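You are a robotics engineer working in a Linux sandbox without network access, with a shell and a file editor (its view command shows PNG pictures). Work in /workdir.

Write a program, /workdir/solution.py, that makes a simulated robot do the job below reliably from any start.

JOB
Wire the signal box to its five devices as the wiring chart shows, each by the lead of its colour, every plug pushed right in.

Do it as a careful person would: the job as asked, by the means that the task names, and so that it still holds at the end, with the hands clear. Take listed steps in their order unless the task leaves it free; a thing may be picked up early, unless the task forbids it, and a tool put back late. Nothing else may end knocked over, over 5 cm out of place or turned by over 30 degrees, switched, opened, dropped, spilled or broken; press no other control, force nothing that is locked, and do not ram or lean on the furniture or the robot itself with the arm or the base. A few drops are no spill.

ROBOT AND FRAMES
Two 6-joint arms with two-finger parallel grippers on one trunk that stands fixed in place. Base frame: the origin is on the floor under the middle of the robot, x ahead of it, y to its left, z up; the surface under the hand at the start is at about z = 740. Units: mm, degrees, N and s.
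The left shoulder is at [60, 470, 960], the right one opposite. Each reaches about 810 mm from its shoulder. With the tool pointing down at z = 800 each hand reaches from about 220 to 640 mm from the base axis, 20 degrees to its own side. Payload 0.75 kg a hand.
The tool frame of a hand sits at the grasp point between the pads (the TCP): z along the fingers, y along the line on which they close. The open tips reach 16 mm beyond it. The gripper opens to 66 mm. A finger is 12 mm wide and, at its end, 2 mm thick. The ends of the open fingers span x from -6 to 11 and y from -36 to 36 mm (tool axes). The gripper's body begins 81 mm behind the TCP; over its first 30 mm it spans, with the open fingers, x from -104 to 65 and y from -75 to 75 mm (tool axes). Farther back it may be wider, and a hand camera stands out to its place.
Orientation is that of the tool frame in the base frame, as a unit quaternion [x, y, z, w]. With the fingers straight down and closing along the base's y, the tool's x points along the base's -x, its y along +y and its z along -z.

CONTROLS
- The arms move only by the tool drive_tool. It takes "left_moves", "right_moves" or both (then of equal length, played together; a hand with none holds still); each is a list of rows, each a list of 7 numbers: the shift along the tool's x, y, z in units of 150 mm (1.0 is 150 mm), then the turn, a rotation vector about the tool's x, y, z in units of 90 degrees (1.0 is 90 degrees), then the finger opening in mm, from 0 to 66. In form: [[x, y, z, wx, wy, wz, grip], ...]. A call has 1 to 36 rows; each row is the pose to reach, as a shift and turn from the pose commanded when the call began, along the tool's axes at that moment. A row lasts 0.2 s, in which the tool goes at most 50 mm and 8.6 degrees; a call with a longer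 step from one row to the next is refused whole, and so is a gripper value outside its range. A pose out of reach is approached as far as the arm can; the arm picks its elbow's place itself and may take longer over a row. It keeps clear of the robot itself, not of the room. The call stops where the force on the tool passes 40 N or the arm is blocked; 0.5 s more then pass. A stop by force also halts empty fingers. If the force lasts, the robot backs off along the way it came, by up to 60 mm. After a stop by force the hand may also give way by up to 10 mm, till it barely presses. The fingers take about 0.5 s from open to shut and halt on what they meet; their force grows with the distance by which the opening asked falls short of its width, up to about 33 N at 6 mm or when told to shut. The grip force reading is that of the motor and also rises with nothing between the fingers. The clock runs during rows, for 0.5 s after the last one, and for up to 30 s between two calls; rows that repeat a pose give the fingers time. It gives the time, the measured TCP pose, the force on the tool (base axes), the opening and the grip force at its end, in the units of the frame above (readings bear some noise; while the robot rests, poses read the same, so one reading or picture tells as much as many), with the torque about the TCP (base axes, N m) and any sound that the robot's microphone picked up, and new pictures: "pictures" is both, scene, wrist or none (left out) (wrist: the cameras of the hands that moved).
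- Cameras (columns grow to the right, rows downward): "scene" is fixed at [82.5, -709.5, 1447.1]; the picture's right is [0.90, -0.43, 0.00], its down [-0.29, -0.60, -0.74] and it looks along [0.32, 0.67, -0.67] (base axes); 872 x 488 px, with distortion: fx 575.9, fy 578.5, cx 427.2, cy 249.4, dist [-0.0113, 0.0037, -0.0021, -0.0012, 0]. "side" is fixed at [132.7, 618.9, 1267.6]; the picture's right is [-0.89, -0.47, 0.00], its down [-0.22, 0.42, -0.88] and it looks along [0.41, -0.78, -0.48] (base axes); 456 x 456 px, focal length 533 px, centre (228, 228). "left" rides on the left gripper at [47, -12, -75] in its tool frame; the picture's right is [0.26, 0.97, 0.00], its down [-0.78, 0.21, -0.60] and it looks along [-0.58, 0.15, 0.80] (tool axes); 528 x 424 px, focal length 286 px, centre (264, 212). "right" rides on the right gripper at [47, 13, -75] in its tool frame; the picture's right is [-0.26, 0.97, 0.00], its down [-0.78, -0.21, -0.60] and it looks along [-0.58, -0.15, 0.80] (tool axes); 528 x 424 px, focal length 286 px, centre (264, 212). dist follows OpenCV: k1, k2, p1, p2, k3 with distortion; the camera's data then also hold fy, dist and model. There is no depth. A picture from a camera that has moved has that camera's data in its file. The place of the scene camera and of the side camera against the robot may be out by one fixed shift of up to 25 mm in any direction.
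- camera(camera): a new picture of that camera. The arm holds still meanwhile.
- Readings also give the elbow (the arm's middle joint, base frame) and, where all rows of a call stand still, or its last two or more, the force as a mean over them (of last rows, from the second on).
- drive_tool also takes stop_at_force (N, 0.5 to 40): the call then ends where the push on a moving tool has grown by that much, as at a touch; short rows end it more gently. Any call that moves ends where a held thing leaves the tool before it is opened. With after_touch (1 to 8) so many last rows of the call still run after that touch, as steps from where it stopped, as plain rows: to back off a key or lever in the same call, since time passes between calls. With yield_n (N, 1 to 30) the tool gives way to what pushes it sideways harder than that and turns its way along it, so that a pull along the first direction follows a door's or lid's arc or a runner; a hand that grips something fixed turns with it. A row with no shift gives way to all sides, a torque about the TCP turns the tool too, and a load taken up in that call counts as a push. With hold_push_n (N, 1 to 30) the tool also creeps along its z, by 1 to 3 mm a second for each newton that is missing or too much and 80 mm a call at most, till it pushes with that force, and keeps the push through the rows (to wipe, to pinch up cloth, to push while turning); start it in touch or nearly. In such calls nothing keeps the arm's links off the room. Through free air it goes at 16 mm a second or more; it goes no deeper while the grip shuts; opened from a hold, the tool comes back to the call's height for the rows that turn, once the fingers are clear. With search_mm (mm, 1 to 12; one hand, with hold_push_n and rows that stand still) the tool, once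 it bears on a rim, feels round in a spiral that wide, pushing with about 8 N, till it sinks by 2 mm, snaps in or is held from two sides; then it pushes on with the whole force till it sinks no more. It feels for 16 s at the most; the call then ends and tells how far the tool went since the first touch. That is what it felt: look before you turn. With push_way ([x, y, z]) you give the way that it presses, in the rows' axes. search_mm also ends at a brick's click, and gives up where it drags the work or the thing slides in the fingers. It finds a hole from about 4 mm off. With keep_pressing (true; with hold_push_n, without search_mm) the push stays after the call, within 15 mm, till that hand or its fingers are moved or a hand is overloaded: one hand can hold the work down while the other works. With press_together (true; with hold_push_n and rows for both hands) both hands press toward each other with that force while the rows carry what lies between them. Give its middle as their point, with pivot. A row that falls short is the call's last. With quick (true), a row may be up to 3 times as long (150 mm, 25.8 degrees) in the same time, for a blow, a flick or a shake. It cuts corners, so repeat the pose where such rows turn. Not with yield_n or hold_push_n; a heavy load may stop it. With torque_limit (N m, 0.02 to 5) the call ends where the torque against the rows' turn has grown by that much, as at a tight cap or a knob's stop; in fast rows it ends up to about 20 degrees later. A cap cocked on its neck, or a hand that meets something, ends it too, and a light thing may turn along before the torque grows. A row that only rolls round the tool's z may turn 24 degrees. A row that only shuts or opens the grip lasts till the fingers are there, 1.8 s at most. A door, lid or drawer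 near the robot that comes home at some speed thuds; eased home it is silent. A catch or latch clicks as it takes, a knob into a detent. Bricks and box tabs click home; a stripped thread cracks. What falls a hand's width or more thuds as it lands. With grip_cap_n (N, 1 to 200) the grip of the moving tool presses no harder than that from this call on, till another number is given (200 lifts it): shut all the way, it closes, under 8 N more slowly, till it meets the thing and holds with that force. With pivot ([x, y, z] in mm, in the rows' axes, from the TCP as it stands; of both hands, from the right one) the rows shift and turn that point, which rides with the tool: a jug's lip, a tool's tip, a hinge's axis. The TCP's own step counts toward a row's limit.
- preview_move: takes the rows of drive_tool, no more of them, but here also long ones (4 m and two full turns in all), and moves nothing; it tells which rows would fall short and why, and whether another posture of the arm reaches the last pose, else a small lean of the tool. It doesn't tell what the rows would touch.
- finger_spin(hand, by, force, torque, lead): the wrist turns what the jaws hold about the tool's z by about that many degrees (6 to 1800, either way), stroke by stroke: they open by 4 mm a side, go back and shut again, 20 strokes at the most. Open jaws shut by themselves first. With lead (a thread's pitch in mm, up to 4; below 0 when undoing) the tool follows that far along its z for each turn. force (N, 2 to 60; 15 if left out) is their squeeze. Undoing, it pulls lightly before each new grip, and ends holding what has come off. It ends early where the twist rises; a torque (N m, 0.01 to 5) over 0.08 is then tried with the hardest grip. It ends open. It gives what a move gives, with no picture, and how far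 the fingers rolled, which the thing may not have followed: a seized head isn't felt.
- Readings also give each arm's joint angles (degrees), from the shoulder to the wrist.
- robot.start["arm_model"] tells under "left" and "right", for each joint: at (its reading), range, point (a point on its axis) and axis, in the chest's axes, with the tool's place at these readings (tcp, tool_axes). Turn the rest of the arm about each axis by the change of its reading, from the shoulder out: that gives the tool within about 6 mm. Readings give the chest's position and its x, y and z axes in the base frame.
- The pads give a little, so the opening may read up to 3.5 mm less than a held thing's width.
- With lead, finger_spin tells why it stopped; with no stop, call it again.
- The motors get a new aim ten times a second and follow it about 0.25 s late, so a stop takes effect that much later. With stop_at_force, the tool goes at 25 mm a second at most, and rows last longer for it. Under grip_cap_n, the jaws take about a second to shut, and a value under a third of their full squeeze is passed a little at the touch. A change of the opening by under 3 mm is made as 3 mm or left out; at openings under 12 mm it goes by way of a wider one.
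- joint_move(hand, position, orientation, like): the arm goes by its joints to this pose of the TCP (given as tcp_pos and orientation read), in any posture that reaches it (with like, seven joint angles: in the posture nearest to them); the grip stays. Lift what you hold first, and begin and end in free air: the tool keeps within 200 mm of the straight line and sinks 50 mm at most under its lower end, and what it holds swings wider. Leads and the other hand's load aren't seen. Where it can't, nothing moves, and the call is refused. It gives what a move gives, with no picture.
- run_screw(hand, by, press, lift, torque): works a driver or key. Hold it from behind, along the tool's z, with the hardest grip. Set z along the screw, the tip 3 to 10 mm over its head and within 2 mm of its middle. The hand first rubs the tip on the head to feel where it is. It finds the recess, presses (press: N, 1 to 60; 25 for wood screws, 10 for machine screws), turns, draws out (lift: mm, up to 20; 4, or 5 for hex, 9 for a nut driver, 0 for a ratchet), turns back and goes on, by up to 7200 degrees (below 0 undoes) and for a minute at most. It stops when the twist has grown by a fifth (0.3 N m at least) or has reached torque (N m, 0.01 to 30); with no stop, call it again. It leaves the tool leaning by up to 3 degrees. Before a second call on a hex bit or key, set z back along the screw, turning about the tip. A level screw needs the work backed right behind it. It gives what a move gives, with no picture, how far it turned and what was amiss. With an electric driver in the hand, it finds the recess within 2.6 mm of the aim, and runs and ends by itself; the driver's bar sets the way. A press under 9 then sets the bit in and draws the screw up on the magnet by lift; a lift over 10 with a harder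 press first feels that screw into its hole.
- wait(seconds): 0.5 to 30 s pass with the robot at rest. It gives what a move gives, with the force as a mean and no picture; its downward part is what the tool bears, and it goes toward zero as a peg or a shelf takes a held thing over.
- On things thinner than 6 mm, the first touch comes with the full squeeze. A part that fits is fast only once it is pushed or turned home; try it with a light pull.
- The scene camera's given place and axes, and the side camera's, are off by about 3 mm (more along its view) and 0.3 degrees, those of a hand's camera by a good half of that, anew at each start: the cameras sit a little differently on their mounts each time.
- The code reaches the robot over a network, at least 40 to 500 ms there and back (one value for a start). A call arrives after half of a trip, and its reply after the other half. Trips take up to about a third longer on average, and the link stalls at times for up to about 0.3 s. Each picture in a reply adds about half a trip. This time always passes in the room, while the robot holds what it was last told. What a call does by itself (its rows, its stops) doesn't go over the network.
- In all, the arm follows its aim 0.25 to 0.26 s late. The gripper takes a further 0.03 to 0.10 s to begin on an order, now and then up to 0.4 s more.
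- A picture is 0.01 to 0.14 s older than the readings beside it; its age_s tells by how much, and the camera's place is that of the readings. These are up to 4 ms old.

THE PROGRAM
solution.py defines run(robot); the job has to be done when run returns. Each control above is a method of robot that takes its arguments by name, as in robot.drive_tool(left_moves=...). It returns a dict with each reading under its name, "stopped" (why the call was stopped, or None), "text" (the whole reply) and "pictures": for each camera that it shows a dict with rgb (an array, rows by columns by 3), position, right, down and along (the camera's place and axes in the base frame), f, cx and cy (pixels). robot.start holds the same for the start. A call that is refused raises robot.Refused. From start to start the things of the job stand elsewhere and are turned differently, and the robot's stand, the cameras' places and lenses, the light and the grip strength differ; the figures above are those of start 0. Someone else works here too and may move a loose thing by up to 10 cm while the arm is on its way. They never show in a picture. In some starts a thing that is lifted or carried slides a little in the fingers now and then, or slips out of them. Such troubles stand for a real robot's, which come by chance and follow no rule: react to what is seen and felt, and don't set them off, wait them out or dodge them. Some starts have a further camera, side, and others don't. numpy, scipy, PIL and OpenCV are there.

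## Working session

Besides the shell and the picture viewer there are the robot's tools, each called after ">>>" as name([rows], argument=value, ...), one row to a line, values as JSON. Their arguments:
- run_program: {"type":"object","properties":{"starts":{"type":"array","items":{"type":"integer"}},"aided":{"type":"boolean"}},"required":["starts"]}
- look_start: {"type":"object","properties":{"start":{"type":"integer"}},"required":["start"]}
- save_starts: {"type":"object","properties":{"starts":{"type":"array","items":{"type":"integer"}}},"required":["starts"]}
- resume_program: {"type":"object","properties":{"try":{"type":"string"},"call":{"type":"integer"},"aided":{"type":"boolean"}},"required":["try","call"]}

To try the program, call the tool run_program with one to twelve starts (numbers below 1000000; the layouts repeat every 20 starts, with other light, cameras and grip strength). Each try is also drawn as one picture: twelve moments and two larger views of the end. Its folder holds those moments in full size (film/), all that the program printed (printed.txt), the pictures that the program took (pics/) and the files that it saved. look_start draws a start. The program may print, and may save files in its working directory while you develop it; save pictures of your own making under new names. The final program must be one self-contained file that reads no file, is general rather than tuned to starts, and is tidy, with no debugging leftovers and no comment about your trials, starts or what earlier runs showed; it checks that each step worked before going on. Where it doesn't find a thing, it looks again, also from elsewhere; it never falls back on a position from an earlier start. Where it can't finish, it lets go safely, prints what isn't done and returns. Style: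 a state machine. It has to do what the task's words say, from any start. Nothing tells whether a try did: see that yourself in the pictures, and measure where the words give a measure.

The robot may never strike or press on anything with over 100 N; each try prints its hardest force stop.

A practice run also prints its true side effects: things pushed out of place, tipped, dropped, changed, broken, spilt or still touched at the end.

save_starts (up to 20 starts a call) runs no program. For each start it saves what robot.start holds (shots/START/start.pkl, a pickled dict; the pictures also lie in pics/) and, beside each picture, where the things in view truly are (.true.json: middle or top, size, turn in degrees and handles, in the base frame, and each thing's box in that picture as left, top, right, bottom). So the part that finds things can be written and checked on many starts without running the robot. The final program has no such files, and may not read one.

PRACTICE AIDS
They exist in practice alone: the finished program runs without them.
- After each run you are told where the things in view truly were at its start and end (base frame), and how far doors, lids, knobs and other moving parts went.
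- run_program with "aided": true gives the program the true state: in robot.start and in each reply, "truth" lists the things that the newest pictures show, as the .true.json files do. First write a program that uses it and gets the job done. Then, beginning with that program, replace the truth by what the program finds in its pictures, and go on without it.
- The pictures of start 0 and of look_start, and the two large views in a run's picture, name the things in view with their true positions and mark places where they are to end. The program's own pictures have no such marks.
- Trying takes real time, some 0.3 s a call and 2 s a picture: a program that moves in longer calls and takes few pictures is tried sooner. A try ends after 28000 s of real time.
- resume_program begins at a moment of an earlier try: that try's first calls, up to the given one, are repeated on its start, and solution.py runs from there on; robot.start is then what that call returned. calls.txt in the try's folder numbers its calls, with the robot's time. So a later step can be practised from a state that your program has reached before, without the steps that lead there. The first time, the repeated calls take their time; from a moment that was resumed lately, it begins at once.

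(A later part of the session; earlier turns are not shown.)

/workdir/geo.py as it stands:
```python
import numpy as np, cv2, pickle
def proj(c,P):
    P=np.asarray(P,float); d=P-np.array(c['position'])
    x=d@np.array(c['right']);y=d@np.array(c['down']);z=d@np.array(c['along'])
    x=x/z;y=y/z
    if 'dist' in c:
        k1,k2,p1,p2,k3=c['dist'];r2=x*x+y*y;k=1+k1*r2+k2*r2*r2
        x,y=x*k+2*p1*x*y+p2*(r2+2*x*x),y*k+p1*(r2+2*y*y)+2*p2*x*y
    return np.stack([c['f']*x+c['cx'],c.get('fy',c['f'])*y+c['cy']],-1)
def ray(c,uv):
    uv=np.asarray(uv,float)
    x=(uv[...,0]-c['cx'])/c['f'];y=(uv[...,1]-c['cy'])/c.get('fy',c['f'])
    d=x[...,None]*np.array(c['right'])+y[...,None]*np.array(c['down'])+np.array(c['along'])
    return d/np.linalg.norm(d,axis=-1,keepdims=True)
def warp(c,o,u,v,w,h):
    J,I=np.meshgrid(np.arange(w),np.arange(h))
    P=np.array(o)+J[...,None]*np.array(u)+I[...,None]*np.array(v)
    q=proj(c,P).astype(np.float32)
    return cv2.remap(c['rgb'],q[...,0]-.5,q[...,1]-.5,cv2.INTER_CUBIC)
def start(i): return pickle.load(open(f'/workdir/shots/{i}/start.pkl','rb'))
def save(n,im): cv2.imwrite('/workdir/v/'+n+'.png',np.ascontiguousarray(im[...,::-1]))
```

View /workdir/v/z.png

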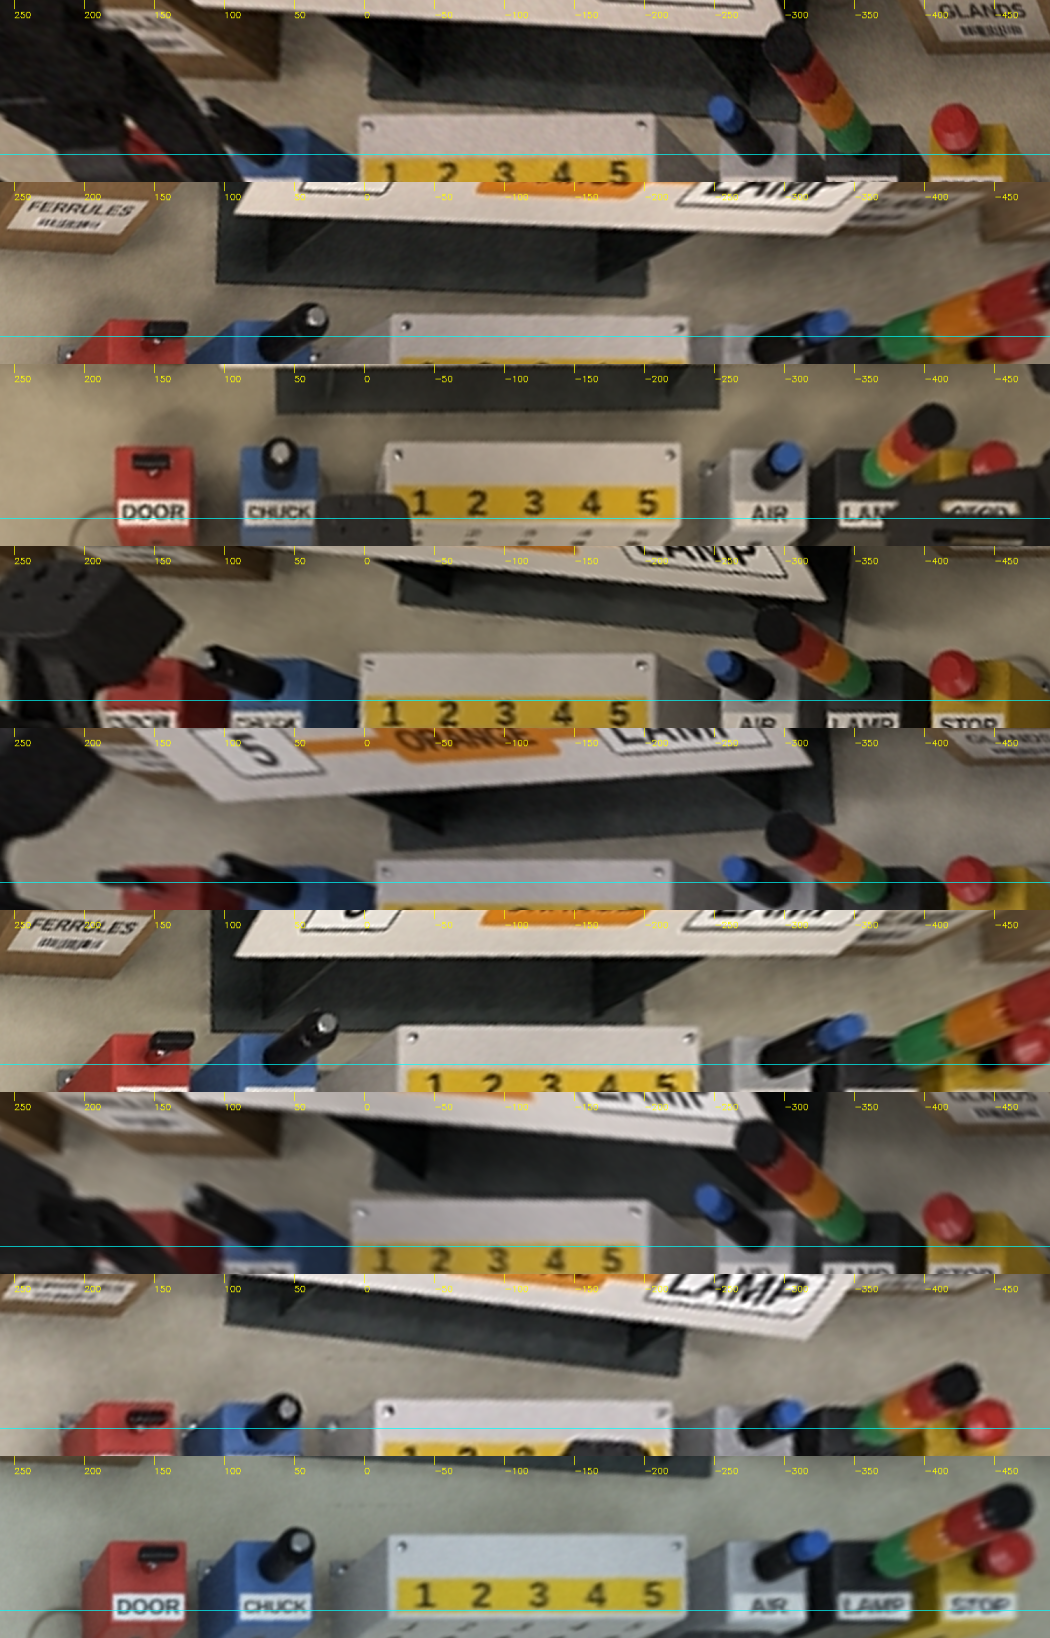

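```bash
cd /workdir; cat > devlib.py <<'E'
import numpy as np, pickle, time
from scipy.spatial.transform import Rotation as Rot
class Log:
    def __init__(s,robot):
        s.r=robot; s.start=robot.start; s.Refused=robot.Refused; s.n=0; s.f=open('log.pkl','wb'); s._w('start',{},robot.start)
    def _w(s,name,kw,r):
        pickle.dump((name,kw,r),s.f); s.f.flush(); s.n+=1
    def __getattr__(s,name):
        def call(**kw):
            r=getattr(s.r,name)(**kw); s._w(name,kw,r); return r
        return call
def toolR(yaw=0,tilt=0,roll=0):
    return Rot.from_euler('z',yaw,degrees=True)*Rot.from_euler('x',roll,degrees=True)*Rot.from_euler('y',180-tilt,degrees=True)
class Arm:
    def __init__(s,robot,side):
        s.robot=robot; s.side=side; s.grip=66; s.read(robot.start); s.cp=s.p.copy(); s.cR=s.R
    def read(s,r):
        s.r=r; s.p=np.array(r[s.side+'_tcp_pos']); s.R=Rot.from_quat(r[s.side+'_orientation']); s.F=np.array(r[s.side+'_ft_force']); s.w=r[s.side+'_gripper_width']
    def go(s,p=None,R=None,grip=None,step=40,hold=1,show=True,**kw):
        p=s.cp if p is None else np.array(p,float); R=s.cR if R is None else R
        if grip is not None: s.grip=grip
        d=s.cR.inv().apply(p-s.cp); w=(s.cR.inv()*R).as_rotvec(degrees=True)
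        n=max(1,int(np.ceil(max(np.linalg.norm(d)/step,np.linalg.norm(w)/7))))
        rows=[list(d*k/n/150)+list(w*k/n/90)+[s.grip] for k in range(1,n+1)]
        rows+=[rows[-1]]*hold
        rows=[[float(x) for x in r] for r in rows]
        r=s.robot.drive_tool(**{s.side+'_moves':rows},**kw)
        s.read(r); s.cp=p; s.cR=R
        if show: print('%d %s t=%.1f cmd'%(s.robot.n-1,s.side,r['time']),np.round(p,1),'err',np.round(s.p-p,1),np.round((s.R*R.inv()).as_rotvec(degrees=True),1),'F',s.F,'w',s.w,r[s.side+'_gripper_force'],r['stopped'])
        return r
E
cat > e1.py <<'E'
def run(robot):
    robot=Log(robot)
    L=Arm(robot,'left');R=Arm(robot,'right')
    r=L.go([330,330,1000],toolR(0,20),pictures='none'); print(r['text'])
    R.go([400,-300,950],toolR(0,20),pictures='both')
    for y in (-430,-360,-280,-180,-110,-30):
        R.go([470,y,830],toolR(0,30),pictures='wrist')
    R.go([470,-110,790],toolR(0,30),pictures='both')
    R.go([470,-110,790],toolR(0,30),grip=16,hold=4,pictures='wrist')
    R.go([470,-110,790],toolR(0,30),grip=0,hold=4,pictures='wrist')
    R.go([450,-110,830],toolR(0,30),grip=66,hold=4,pictures='none')
    R.go([490,-392,800],toolR(-23,30),pictures='both')
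    R.go([490,-392,780],toolR(-23,30),pictures='wrist')
    R.go([450,-392,900],toolR(0,30),pictures='wrist')
    R.go([330,-400,1000],toolR(0,30),pictures='wrist')
    for y in (150,60):
        L.go([470,y,830],toolR(0,30),pictures='wrist')
    L.go([470,60,790],toolR(0,30),pictures='both')
    L.go([430,130,950],toolR(0,30),pictures='wrist')
E
cat devlib.py e1.py > solution.py
```

```text
(no output)
```

>>> run_program(starts=[0], aided=true)

```text
start 0: the program ran to its end; ended at 34 s after 20 calls; force stops 0; side effects: none; picture: runs/002_start0/film.png
truly, at the start (base frame, mm): green lead middle [378.0, 211.0, 743.0]; green plug middle [511.0, 234.0, 748.0], turned -94.0 degrees; green plug middle [506.0, 168.0, 748.0], turned -94.0 degrees; yellow lead middle [345.0, 32.0, 743.0]; yellow plug middle [479.0, 43.0, 748.0], turned -100.0 degrees; yellow plug middle [468.0, -22.0, 748.0], turned -100.0 degrees; blue lead middle [311.0, -230.0, 746.0]; blue plug middle [444.0, -255.0, 748.0], turned -113.0 degrees; blue plug middle [417.0, -314.0, 748.0], turned -113.0 degrees; orange lead middle [316.0, -207.0, 744.0]; orange plug middle [421.0, -122.0, 748.0], turned -65.0 degrees; orange plug middle [449.0, -186.0, 748.0], turned -64.0 degrees; red lead middle [367.0, -372.0, 743.0]; red plug middle [500.0, -392.0, 748.0], turned -113.0 degrees; red plug middle [475.0, -453.0, 748.0], turned -113.0 degrees
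truly, at the end (base frame, mm): green lead middle [378.0, 211.0, 743.0]; green plug middle [511.0, 234.0, 748.0], turned -94.0 degrees; green plug middle [506.0, 168.0, 748.0], turned -94.0 degrees; yellow lead middle [345.0, 32.0, 743.0]; yellow plug middle [479.0, 43.0, 748.0], turned -100.0 degrees; yellow plug middle [468.0, -22.0, 748.0], turned -100.0 degrees; blue lead middle [311.0, -230.0, 746.0]; blue plug middle [444.0, -255.0, 748.0], turned -113.0 degrees; blue plug middle [417.0, -314.0, 748.0], turned -113.0 degrees; orange lead middle [316.0, -207.0, 744.0]; orange plug middle [421.0, -122.0, 748.0], turned -65.0 degrees; orange plug middle [449.0, -186.0, 748.0], turned -64.0 degrees; red lead middle [367.0, -372.0, 743.0]; red plug middle [500.0, -392.0, 748.0], turned -113.0 degrees; red plug middle [475.0, -453.0, 748.0], turned -113.0 degrees; stores carton middle [785.0, 185.0, 784.0], turned -92.0 degrees
 -0.003, -0.002]
right_ft_force: [-0.7, 0.0, -0.8]
right_wrist_torque: [-0.02, 0.05, 0.0]
right_gripper_width: 66.0
right_gripper_force: 0.1
right_joint angles: [39.0, 1.0, 0.0, 82.1, -0.1, 97.2, 39.3]
right_elbow: [110.1, -429.0, 1259.1]
left joints allow a turn about the tool's z of: [210.0, -130.0]
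chest position: [-0.1, -0.1, 960.1]
chest axes: [[1.0, 0.0, 0.0], [0.0, 1.0, 0.0], [0.0, 0.0, 1.0]]
2 right t=4.0 cmd [ 400. -300.  950.] err [0.2 1.9 0.6] [0.4 0.2 0.3] F [3.  2.7 2.2] w 66.0 0.0 None
3 right t=5.9 cmd [ 470. -430.  830.] err [2.6 3.6 5.6] [ 0.6 -0.5  0.3] F [0.9 1.  3.1] w 66.0 0.0 None
4 right t=7.2 cmd [ 470. -360.  830.] err [-1.8  0.3  3.8] [ 0.6 -0.  -0.1] F [-5.  -3.1  1.5] w 66.0 0.1 None
5 right t=8.4 cmd [ 470. -280.  830.] err [-2.4 -0.3  2.7] [ 0.3 -0.   0.1] F [-4.4 -4.3  1.2] w 66.0 0.0 None
6 right t=9.9 cmd [ 470. -180.  830.] err [-0.5 -1.9  3.6] [ 0.1 -0.1  0.1] F [-5.3 -5.7  0.9] w 66.0 0.0 None
7 right t=11.2 cmd [ 470. -110.  830.] err [ 1.8 -2.4  2.6] [ 0.1 -0.1  0. ] F [-5.1 -7.7  0.9] w 66.0 0.1 None
8 right t=12.4 cmd [470. -30. 830.] err [ 3.7 -3.6  0.3] [ 0.  -0.1 -0.1] F [-6.9 -8.2  1.5] w 66.0 0.0 None
9 right t=13.8 cmd [ 470. -110.  790.] err [ -3.7  -2.9 -17.3] [-1.4  1.2  0.1] F [ 5.8  7.7 -4. ] w 66.0 0.0 None
10 right t=15.8 cmd [ 470. -110.  790.] err [ -3.7  -3.1 -17.2] [-1.3  1.2  0. ] F [ 3.5  3.6 -5.1] w 16.1 0.0 None
11 right t=18.0 cmd [ 470. -110.  790.] err [ -3.4  -2.8 -16.7] [-1.3  1.   0. ] F [ 2.9  2.3 -4.3] w 0.0 25.2 None
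12 right t=19.9 cmd [ 450. -110.  830.] err [  1.4  -2.2 -15.6] [-1.2  0.6 -0.2] F [ 5.2  5.6 -4.4] w 66.0 0.1 None
13 right t=22.4 cmd [ 490. -392.  800.] err [-2.3  2.5 -8.7] [-0.1  1.2 -0. ] F [ 6.8  3.2 -5.3] w 66.0 0.0 None
14 right t=23.5 cmd [ 490. -392.  780.] err [3.2 3.9 6.6] [ 0.4 -0.6 -0. ] F [0.5 1.7 3.1] w 66.0 0.0 None
15 right t=25.1 cmd [ 450. -392.  900.] err [ 0.7  2.4 -6.7] [0.2 0.8 0.1] F [ 7.   1.3 -3.4] w 66.0 0.0 None
16 right t=26.8 cmd [ 330. -400. 1000.] err [2.7 1.2 0.9] [ 0.1  0.1 -0.1] F [6.5 1.9 1.5] w 66.0 0.0 None
17 left t=29.2 cmd [470. 150. 830.] err [-1.2  0.2  4.3] [-0.5  0.3 -0. ] F [-4.6  4.7  1.6] w 66.0 0.1 None
18 left t=30.7 cmd [470.  60. 830.] err [1.5 0.1 6.6] [-0.4  0.1  0.1] F [-5.   6.8  1.9] w 66.0 0.0 None
19 left t=31.7 cmd [470.  60. 790.] err [ 2.9 -2.4  8.6] [-0.5  0.1 -0. ] F [-0.3  1.2  2.2] w 66.0 0.1 None
20 left t=33.6 cmd [430. 130. 950.] err [  1.5  -4.1 -10.4] [ 0.5  0.9 -0.1] F [ 4.1 -7.  -1.6] w 66.0 0.1 None
```

```bash
cd /workdir; ls runs/002_start0 runs/002_start0/pics | head -80; head -30 runs/002_start0/calls.txt; cat >> geo.py <<'E'
def load(run):
    import glob
    p=sorted(glob.glob(f'/workdir/runs/{run}*'))[0]
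    f=open(glob.glob(p+'/**/log.pkl',recursive=True)[0],'rb');o=[]
    try:
        while 1:o.append(pickle.load(f))
    except EOFError: return o
def grid(ims,n):
    h=max(i.shape[0] for i in ims);w=max(i.shape[1] for i in ims)
    ims=[np.pad(i,((0,h-i.shape[0]),(0,w-i.shape[1]),(0,0))) for i in ims]
    while len(ims)%n: ims.append(np.zeros_like(ims[0]))
    return np.vstack([np.hstack(ims[i:i+n]) for i in range(0,len(ims),n)])
def up(im,k): return cv2.resize(np.ascontiguousarray(im),None,fx=k,fy=k,interpolation=cv2.INTER_CUBIC if k>1 else cv2.INTER_AREA)
def lab(im,t):
    im=np.ascontiguousarray(im).copy();cv2.putText(im,str(t),(4,16),0,.55,(255,255,0),2);return im
E
python3 -c "
from geo import *
L=load('002')
ims=[lab(L[i][2]['pictures'][c]['rgb'][::-1,::-1],i) for i,c in [(2,'right'),(3,'right'),(4,'right'),(7,'right'),(9,'right'),(10,'right'),(13,'right'),(14,'right'),(19,'left')]]
save('z',grid(ims,3))
"
```

```text
runs/002_start0:
calls.txt
film
film.png
log.pkl
pics
printed.txt
solution.py

runs/002_start0/pics:
000_left.json
000_left.png
000_right.json
000_right.png
000_scene.json
000_scene.png
000_side.json
000_side.png
002_right.json
002_right.png
002_scene.json
002_scene.png
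003_right.json
003_right.png
004_right.json
004_right.png
005_right.json
005_right.png
006_right.json
006_right.png
008_right.json
008_right.png
009_right.json
009_right.png
010_right.json
010_right.png
010_scene.json
010_scene.png
011_right.json
011_right.png
012_right.json
012_right.png
015_right.json
015_right.png
015_scene.json
015_scene.png
016_right.json
016_right.png
017_right.json
017_right.png
018_right.json
018_right.png
019_left.json
019_left.png
021_left.json
021_left.png
022_left.json
022_left.png
022_scene.json
022_scene.png
023_left.json
023_left.png
1 2.2 s drive_tool
2 4.0 s drive_tool
3 5.9 s drive_tool
4 7.2 s drive_tool
5 8.4 s drive_tool
6 9.9 s drive_tool
7 11.2 s drive_tool
8 12.4 s drive_tool
9 13.8 s drive_tool
10 15.8 s drive_tool
11 18.0 s drive_tool
12 19.9 s drive_tool
13 22.4 s drive_tool
14 23.5 s drive_tool
15 25.1 s drive_tool
16 26.8 s drive_tool
17 29.2 s drive_tool
18 30.7 s drive_tool
19 31.7 s drive_tool
20 33.6 s drive_tool
```

View /workdir/v/z.png

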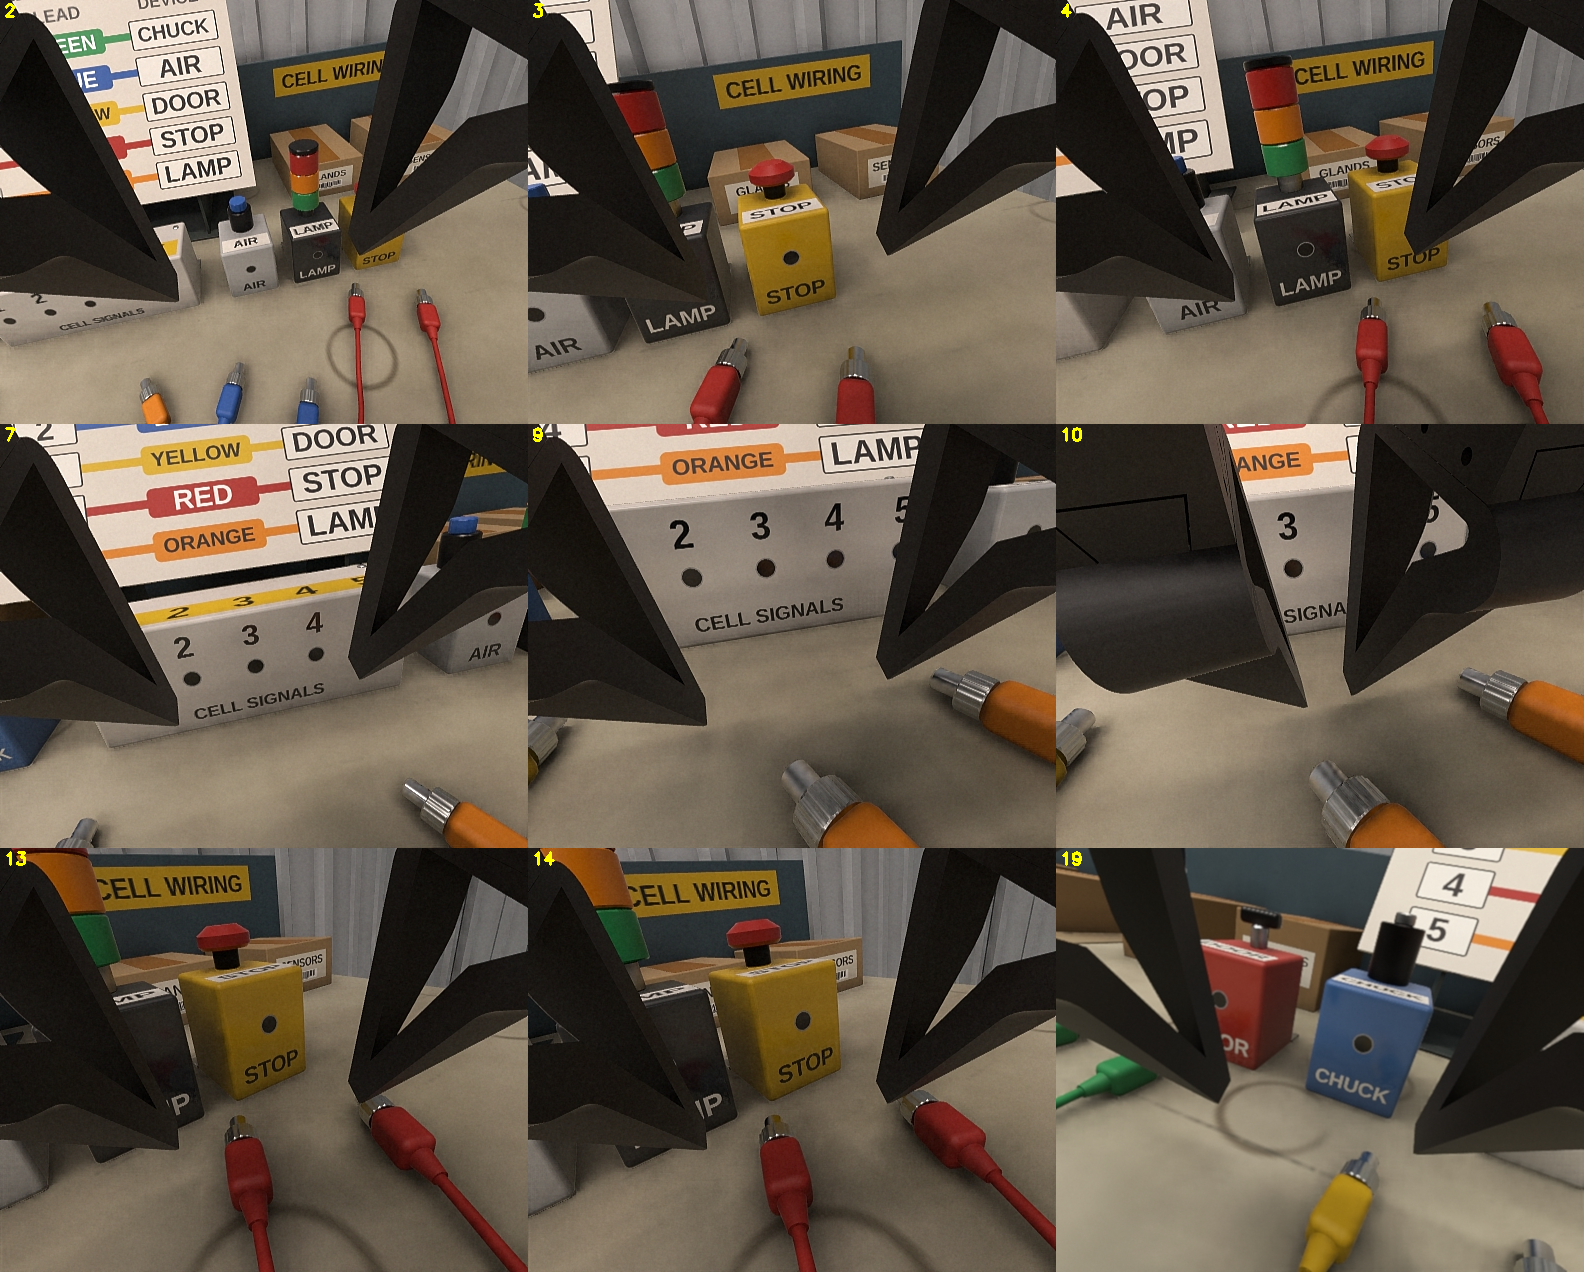

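```bash
cd /workdir; cat > ba0.py <<'E'
from geo import *
from scipy.optimize import least_squares
from scipy.spatial.transform import Rotation as Rot
L=load('002')
obs={ (2,'right'):((0,0),{'AIR':(250,269),'LAMP':(317,255),'P1':(10,320),'P2':(50,312),'P3':(90,303),'AIR.BL':(231,296),'AIR.BR':(276,287),'LAMP.BL':(296,282),'LAMP.BR':(341,273),'STOP.BR':(399,261),'BOX.BR':(201,303)}),
(3,'right'):((528,0),{'STOP':(791,257),'AIR':(535,314),'STOP.TL':(746,226),'STOP.TR':(829,212),'STOP.BL':(759,315),'STOP.BR':(835,301),'LAMP.BL':(647,343),'LAMP.BR':(729,325),'AIR.BR':(612,350)}),
(4,'right'):((1056,0),{'LAMP':(1305,249),'LAMP.TL':(1257,219),'LAMP.TR':(1343,205),'LAMP.BL':(1273,304),'LAMP.BR':(1351,290),'STOP.BL':(1378,279),'STOP.BR':(1447,266),'AIR.BL':(1164,332),'AIR.BR':(1245,313)}),
(7,'right'):((0,424),{'P2':(192,678),'P3':(255,666),'P4':(316,654),'AIR':(494,619),'BOX.BL':(108,746),'BOX.BR':(401,684),'AIR.BL':(447,673),'AIR.BR':(510,660)}),
(13,'right'):((0,848),{'STOP':(268,1024),'STOP.TL':(218,983),'STOP.TR':(303,967),'STOP.BL':(236,1100),'STOP.BR':(305,1070),'LAMP.BR':(203,1118)}),
(19,'left'):((1056,848),{'CHUCK':(1363,1043),'DOOR':(1219,999),'CHUCK.TL':(1320,992),'CHUCK.TR':(1424,1006),'CHUCK.BL':(1306,1090),'CHUCK.BR':(1395,1117),'DOOR.TR':(1273,964),'DOOR.BR':(1256,1069)}),
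}
sc={'P1':(311,305),'P2':(351,351),'P3':(393,400),'P4':(437,450),'P5':(485,504),'AIR':(599,636),'LAMP':(708,762),'STOP':(831,903),'CHUCK':(219,201),'DOOR':(146,118),'BOX.TR':(528,476),'BOX.BR':(506,593),'BOX.TL':(296,222),'STOP.BR':(860,1011),'STOP.TR':(888,928),'LAMP.BR':(735,866),'AIR.BR':(627,738),'CHUCK.BR':(242,285)}
names=['xb','xd','DOOR','CHUCK','AIR','LAMP','STOP','wb','hb','wd','hd','zb','zd']
m0=np.array([555,555,150,60,-288,-366,-444,210,72,56,70,780,780.])
def P(n,m):
    m=dict(zip(names,m))
    if n[0]=='P': return [m['xb'],-120-40*(int(n[1])-3),m['zb']]
    if '.' not in n: return [m['xd'],m[n],m['zd']]
    a,b=n.split('.')
    x,y,w,h=(m['xb'],-120,m['wb'],m['hb']) if a=='BOX' else (m['xd'],m[a],m['wd'],m['hd'])
    return [x,y+(w/2 if b[1]=='L' else -w/2),740+(h if b[0]=='T' else 0)]
def moved(c,d):
    c=dict(c);R=Rot.from_rotvec(d[3:],degrees=True)
    c['position']=c['position']+d[:3]
    for k in('right','down','along'):c[k]=R.apply(c[k])
    return c
def res(x):
    m=x[:13];r=[]
    for j,((i,cn),(o,pts)) in enumerate(obs.items()):
        d=x[13+6*j:19+6*j];c=moved(L[i][2]['pictures'][cn],d)
        for n,(u,v) in pts.items(): r+=list((proj(c,P(n,m))-[528-(u-o[0])-.5,424-(v-o[1])-.5])/(2 if '.' in n else .7))
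        r+=list(d[:3]/15)+list(d[3:]/5)
    d=x[-6:];c=moved(L[0][2]['pictures']['scene'],d)
    for n,(u,v) in sc.items(): r+=list((proj(c,P(n,m))-[400+u/3.5,140+v/3.5])/(1 if '.' in n else .4))
    r+=list(d[:3]/15)+list(d[3:]/.3)
    return np.array(r)
s=least_squares(res,np.r_[m0,np.zeros(6*len(obs)+6)],loss='soft_l1')
np.set_printoptions(precision=1,suppress=True)
print(dict(zip(names,s.x[:13].round(1).tolist())));print(s.x[13:].reshape(-1,6));print(np.sqrt(np.mean(s.fun**2)))
m=dict(zip(names,s.x[:13]))
ims=[]
for j,((i,cn),_) in enumerate(obs.items()):
    c=moved(L[i][2]['pictures'][cn],s.x[13+6*j:19+6*j])
    y={2:-250,3:m['STOP'],4:m['LAMP'],7:-120,13:m['STOP'],19:m['CHUCK']}[i]
    ims.append(warp(c,[m['xd'],y+60,830],[0,-.25,0],[0,0,-.25],480,400))
save('z',grid(ims,3))
E
python3 ba0.py
```

```text
{'xb': 543.8, 'xd': 543.3, 'DOOR': 148.1, 'CHUCK': 59.1, 'AIR': -289.3, 'LAMP': -364.3, 'STOP': -439.3, 'wb': 207.7, 'hb': 77.8, 'wd': 54.1, 'hd': 65.8, 'zb': 779.1, 'zd': 779.3}
[[ 0.8 -8.1  5.4  1.9  2.4  4. ]
 [-8.6 -2.7 -0.2 -1.3 -1.2  0.2]
 [-7.3 -7.8 -0.6 -0.8 -0.2  2. ]
 [-1.2 -9.2  4.3 -0.2  3.5  2.9]
 [-1.3 -2.7 -5.5 -1.4  1.  -0.6]
 [ 6.2  1.1 -3.3 -3.3  2.7  5.3]
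 [13.2 -6.  -0.2  0.   0.1 -0.2]]
0.9396542411834979
```

View /workdir/v/z.png

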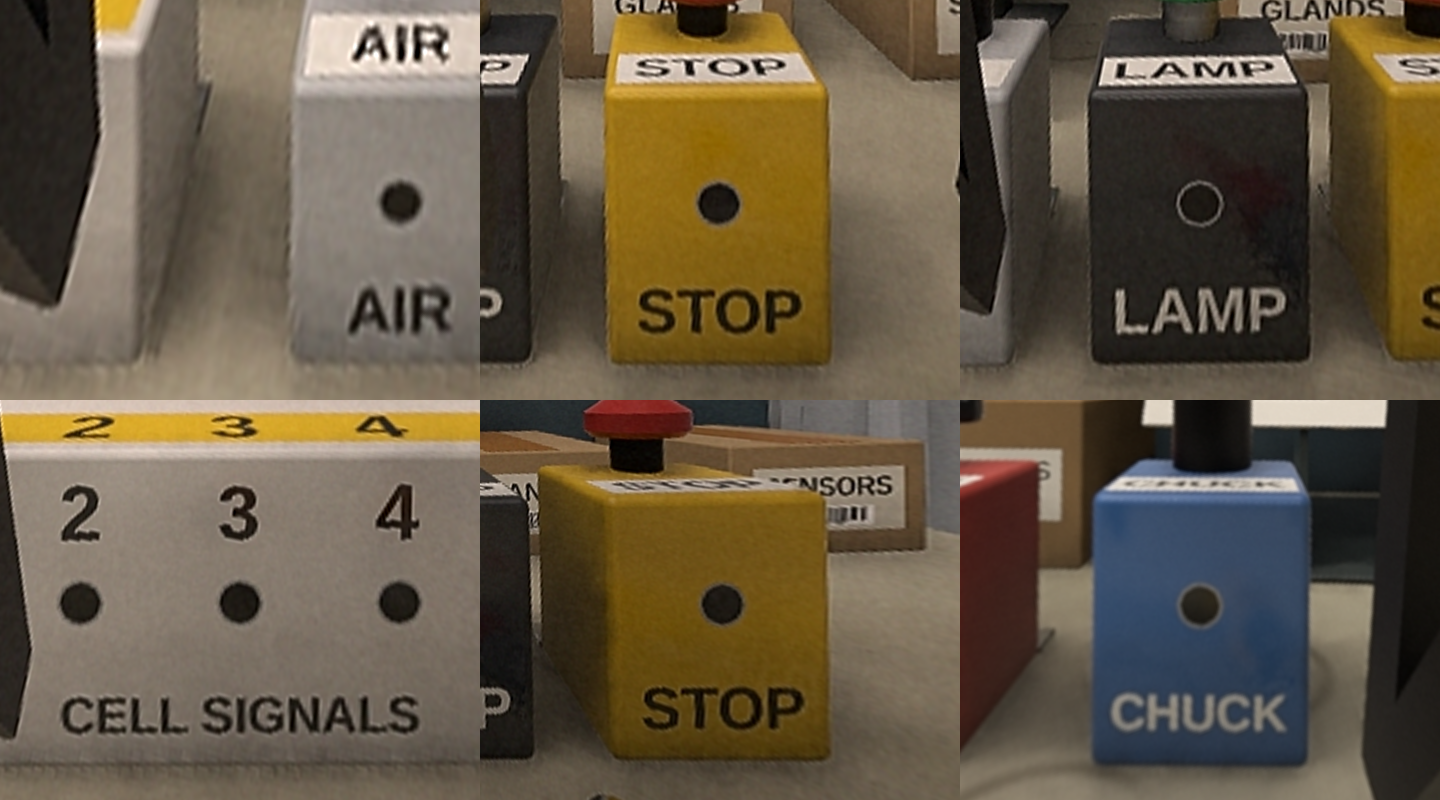

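```bash
cd /workdir; cat >> devlib.py <<'E'
class Kin:
    def __init__(s,start,side):
        m=start['arm_model'][side]; k=[0,1,3,4,5,6]
        s.at=np.array(m['at'])[k]; s.pt=np.array(m['point'])[k]+[0,0,960]; a=np.array(m['axis'])[k]; s.ax=a/np.linalg.norm(a,axis=1)[:,None]
        s.tcp=np.array(m['tcp'])+[0,0,960]; s.R0=Rot.from_matrix(np.array(m['tool_axes']).T); s.rng=np.array(m['range'])[k]
    def fk(s,q):
        R=np.eye(3);t=np.zeros(3);P=[];A=[]
        for i in range(6):
            P.append(R@s.pt[i]+t);A.append(R@s.ax[i])
            Ri=Rot.from_rotvec(s.ax[i]*(q[i]-s.at[i]),degrees=True).as_matrix()
            t=t+R@(s.pt[i]-Ri@s.pt[i]);R=R@Ri
        p=R@s.tcp+t;P=np.array(P);A=np.array(A)
        J=np.vstack([np.radians(np.cross(A,p-P)).T,A.T])
        return p,Rot.from_matrix(R)*s.R0,J
    def ik(s,p,R,q):
        q=np.array(q,float)
        for _ in range(30):
            p1,R1,J=s.fk(q);e=np.r_[p-p1,(R*R1.inv()).as_rotvec(degrees=True)]
            if np.abs(e).max()<1e-3:break
            d=np.linalg.solve(J,e);q+=d*min(1,15/np.abs(d).max())
        return q
def joints(r,side): return np.array(r[side+'_joint angles'])[[0,1,3,4,5,6]]
E
cat > e2.py <<'E'
def run(robot):
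    robot=Log(robot); np.set_printoptions(precision=2,suppress=True,linewidth=200)
    L=Arm(robot,'left');R=Arm(robot,'right');K=Kin(robot.start,'right')
    L.go([330,330,1000],toolR(0,20),pictures='none',show=False)
    R.go([430,-250,860],toolR(0,25),pictures='none',show=False)
    q0=K.ik(R.cp,R.cR,joints(R.r,'right'))
    def step(q,tag,**kw):
        p,Q,J=K.fk(q); r=R.go(p,Q,show=False,pictures='none',hold=2,**kw)
        qm=K.ik(R.p,R.R,q)
        tau=J[:3].T@R.F/1000*57.3+J[3:].T@np.array(r['right_wrist_torque'])
        print(tag,'cmd',q-q0,'q',qm-q0,'err',qm-q,'rd',joints(r,'right')-qm,'tau',tau)
    for j in range(6):
        for d in (3,2.5,2,1.5,1,.5,0,-.5,-1,-3,-2.5,-2,-1.5,-1,-.5,0,.5):
            q=q0.copy();q[j]+=d*(1 if j<3 else 2);step(q,j)
    q=q0.copy()
    for k in range(3):
        r=robot.wait(seconds=2);R.read(r);print(R.p,R.F)
E
cat devlib.py e2.py > solution.py
```

```text
(no output)
```

>>> run_program(starts=[0])

```text
start 0: the program ran to its end; ended at 135 s after 107 calls; force stops 0; side effects: none; picture: runs/003_start0/film.png
truly, at the start (base frame, mm): green lead middle [378.0, 211.0, 743.0]; green plug middle [511.0, 234.0, 748.0], turned -94.0 degrees; green plug middle [506.0, 168.0, 748.0], turned -94.0 degrees; yellow lead middle [345.0, 32.0, 743.0]; yellow plug middle [479.0, 43.0, 748.0], turned -100.0 degrees; yellow plug middle [468.0, -22.0, 748.0], turned -100.0 degrees; blue lead middle [311.0, -230.0, 746.0]; blue plug middle [444.0, -255.0, 748.0], turned -113.0 degrees; blue plug middle [417.0, -314.0, 748.0], turned -113.0 degrees; orange lead middle [316.0, -207.0, 744.0]; orange plug middle [421.0, -122.0, 748.0], turned -65.0 degrees; orange plug middle [449.0, -186.0, 748.0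], turned -64.0 degrees; red lead middle [367.0, -372.0, 743.0]; red plug middle [500.0, -392.0, 748.0], turned -113.0 degrees; red plug middle [475.0, -453.0, 748.0], turned -113.0 degrees
truly, at the end (base frame, mm): green lead middle [378.0, 211.0, 743.0]; green plug middle [511.0, 234.0, 748.0], turned -94.0 degrees; green plug middle [506.0, 168.0, 748.0], turned -94.0 degrees; yellow lead middle [345.0, 32.0, 743.0]; yellow plug middle [479.0, 43.0, 748.0], turned -100.0 degrees; yellow plug middle [468.0, -22.0, 748.0], turned -100.0 degrees; blue lead middle [311.0, -230.0, 746.0]; blue plug middle [444.0, -255.0, 748.0], turned -113.0 degrees; blue plug middle [417.0, -314.0, 748.0], turned -113.0 degrees; orange lead middle [316.0, -207.0, 744.0]; orange plug middle [421.0, -122.0, 748.0], turned -65.0 degrees; orange plug middle [449.0, -186.0, 748.0], turned -64.0 degrees; red lead middle [367.0, -372.0, 743.0]; red plug middle [500.0, -392.0, 748.0], turned -113.0 degrees; red plug middle [475.0, -453.0, 748.0], turned -113.0 degrees; wiring chart middle [764.0, -113.0, 908.0], turned -93.0 degrees
1 ] tau [-0.29  0.47  1.09  0.06  0.4  -0.  ]
5 cmd [0. 0. 0. 0. 0. 1.] q [ 0.16 -0.07 -0.07  0.08 -0.01  1.37] err [ 0.16 -0.07 -0.07  0.08 -0.01  0.37] rd [ 0.04  0.06 -0.08  0.16  0.13 -0.07] tau [-0.06  0.05  0.22 -0.02  0.15 -0.02]
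5 cmd [0. 0. 0. 0. 0. 0.] q [ 0.14 -0.07 -0.06  0.35 -0.04  0.21] err [ 0.14 -0.07 -0.06  0.35 -0.04  0.21] rd [ 0.06  0.06 -0.09  0.09  0.16 -0.11] tau [-0.24 -0.31  0.08 -0.08  0.2  -0.01]
5 cmd [ 0.  0.  0.  0.  0. -1.] q [ 0.13 -0.   -0.21  0.25  0.18 -1.07] err [ 0.13 -0.   -0.21  0.25  0.18 -0.07] rd [ 0.07 -0.01  0.06 -0.11 -0.06  0.17] tau [-0.11 -0.24 -0.08 -0.07  0.1  -0.03]
5 cmd [ 0.  0.  0.  0.  0. -2.] q [ 0.14 -0.01 -0.15  0.3   0.07 -2.  ] err [ 0.14 -0.01 -0.15  0.3   0.07 -0.  ] rd [ 0.06  0.    0.   -0.05  0.06  0.1 ] tau [-0.05  0.01 -0.17 -0.03 -0.02  0.  ]
5 cmd [ 0.  0.  0.  0.  0. -6.] q [ 0.13 -0.01 -0.13 -0.25  0.05 -5.11] err [ 0.13 -0.01 -0.13 -0.25  0.05  0.89] rd [ 0.08 -0.   -0.02 -0.11 -0.02  0.11] tau [ 0.08 -0.4  -0.55 -0.02 -0.07  0.05]
5 cmd [ 0.  0.  0.  0.  0. -5.] q [ 0.17 -0.01 -0.14  0.27  0.04 -5.23] err [ 0.17 -0.01 -0.14  0.27  0.04 -0.23] rd [ 0.03  0.   -0.01 -0.02 -0.02  0.03] tau [-0.19 -0.1   0.33 -0.02  0.12 -0.01]
5 cmd [ 0.  0.  0.  0.  0. -4.] q [ 0.18 -0.   -0.17 -0.23  0.08 -3.55] err [ 0.18 -0.   -0.17 -0.23  0.08  0.45] rd [ 0.02 -0.01  0.02  0.08 -0.06 -0.05] tau [-0.01 -0.47 -0.19 -0.01 -0.02  0.02]
5 cmd [ 0.  0.  0.  0.  0. -3.] q [ 0.26  0.06 -0.18  0.16  0.14 -3.08] err [ 0.26  0.06 -0.18  0.16  0.14 -0.08] rd [-0.06 -0.07  0.03  0.18 -0.11 -0.22] tau [ 0.43 -0.03  0.06  0.07 -0.07 -0.  ]
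5 cmd [ 0.  0.  0.  0.  0. -2.] q [ 0.18  0.01 -0.1  -0.1   0.08 -2.  ] err [ 0.18  0.01 -0.1  -0.1   0.08  0.  ] rd [ 0.02 -0.03 -0.05  0.04  0.04  0.  ] tau [-0.1   0.21  0.27  0.02  0.14  0.01]
5 cmd [ 0.  0.  0.  0.  0. -1.] q [ 0.14  0.02 -0.1   0.17  0.05 -1.07] err [ 0.14  0.02 -0.1   0.17  0.05 -0.07] rd [ 0.06 -0.03 -0.05 -0.03  0.08  0.07] tau [-0.18 -0.15 -0.41 -0.06 -0.15  0.02]
5 cmd [0. 0. 0. 0. 0. 0.] q [ 0.16  0.05 -0.16 -0.16  0.18  0.59] err [ 0.16  0.05 -0.16 -0.16  0.18  0.59] rd [ 0.05 -0.06  0.01  0.01 -0.06  0.01] tau [-0.34 -0.27 -0.54 -0.12 -0.02  0.02]
5 cmd [0. 0. 0. 0. 0. 1.] q [ 0.16  0.05 -0.15  0.05  0.19  1.25] err [ 0.16  0.05 -0.15  0.05  0.19  0.25] rd [ 0.04 -0.06  0.   -0.01 -0.06 -0.05] tau [0.08 0.29 0.56 0.14 0.12 0.04]
[ 429.7 -248.8  860.2] [-0.7 -1.2 -0.3]
[ 429.7 -248.7  860.2] [-0.4 -0.8 -0.3]
[ 429.7 -248.7  860.2] [ 0.  -0.7 -0.6]
```

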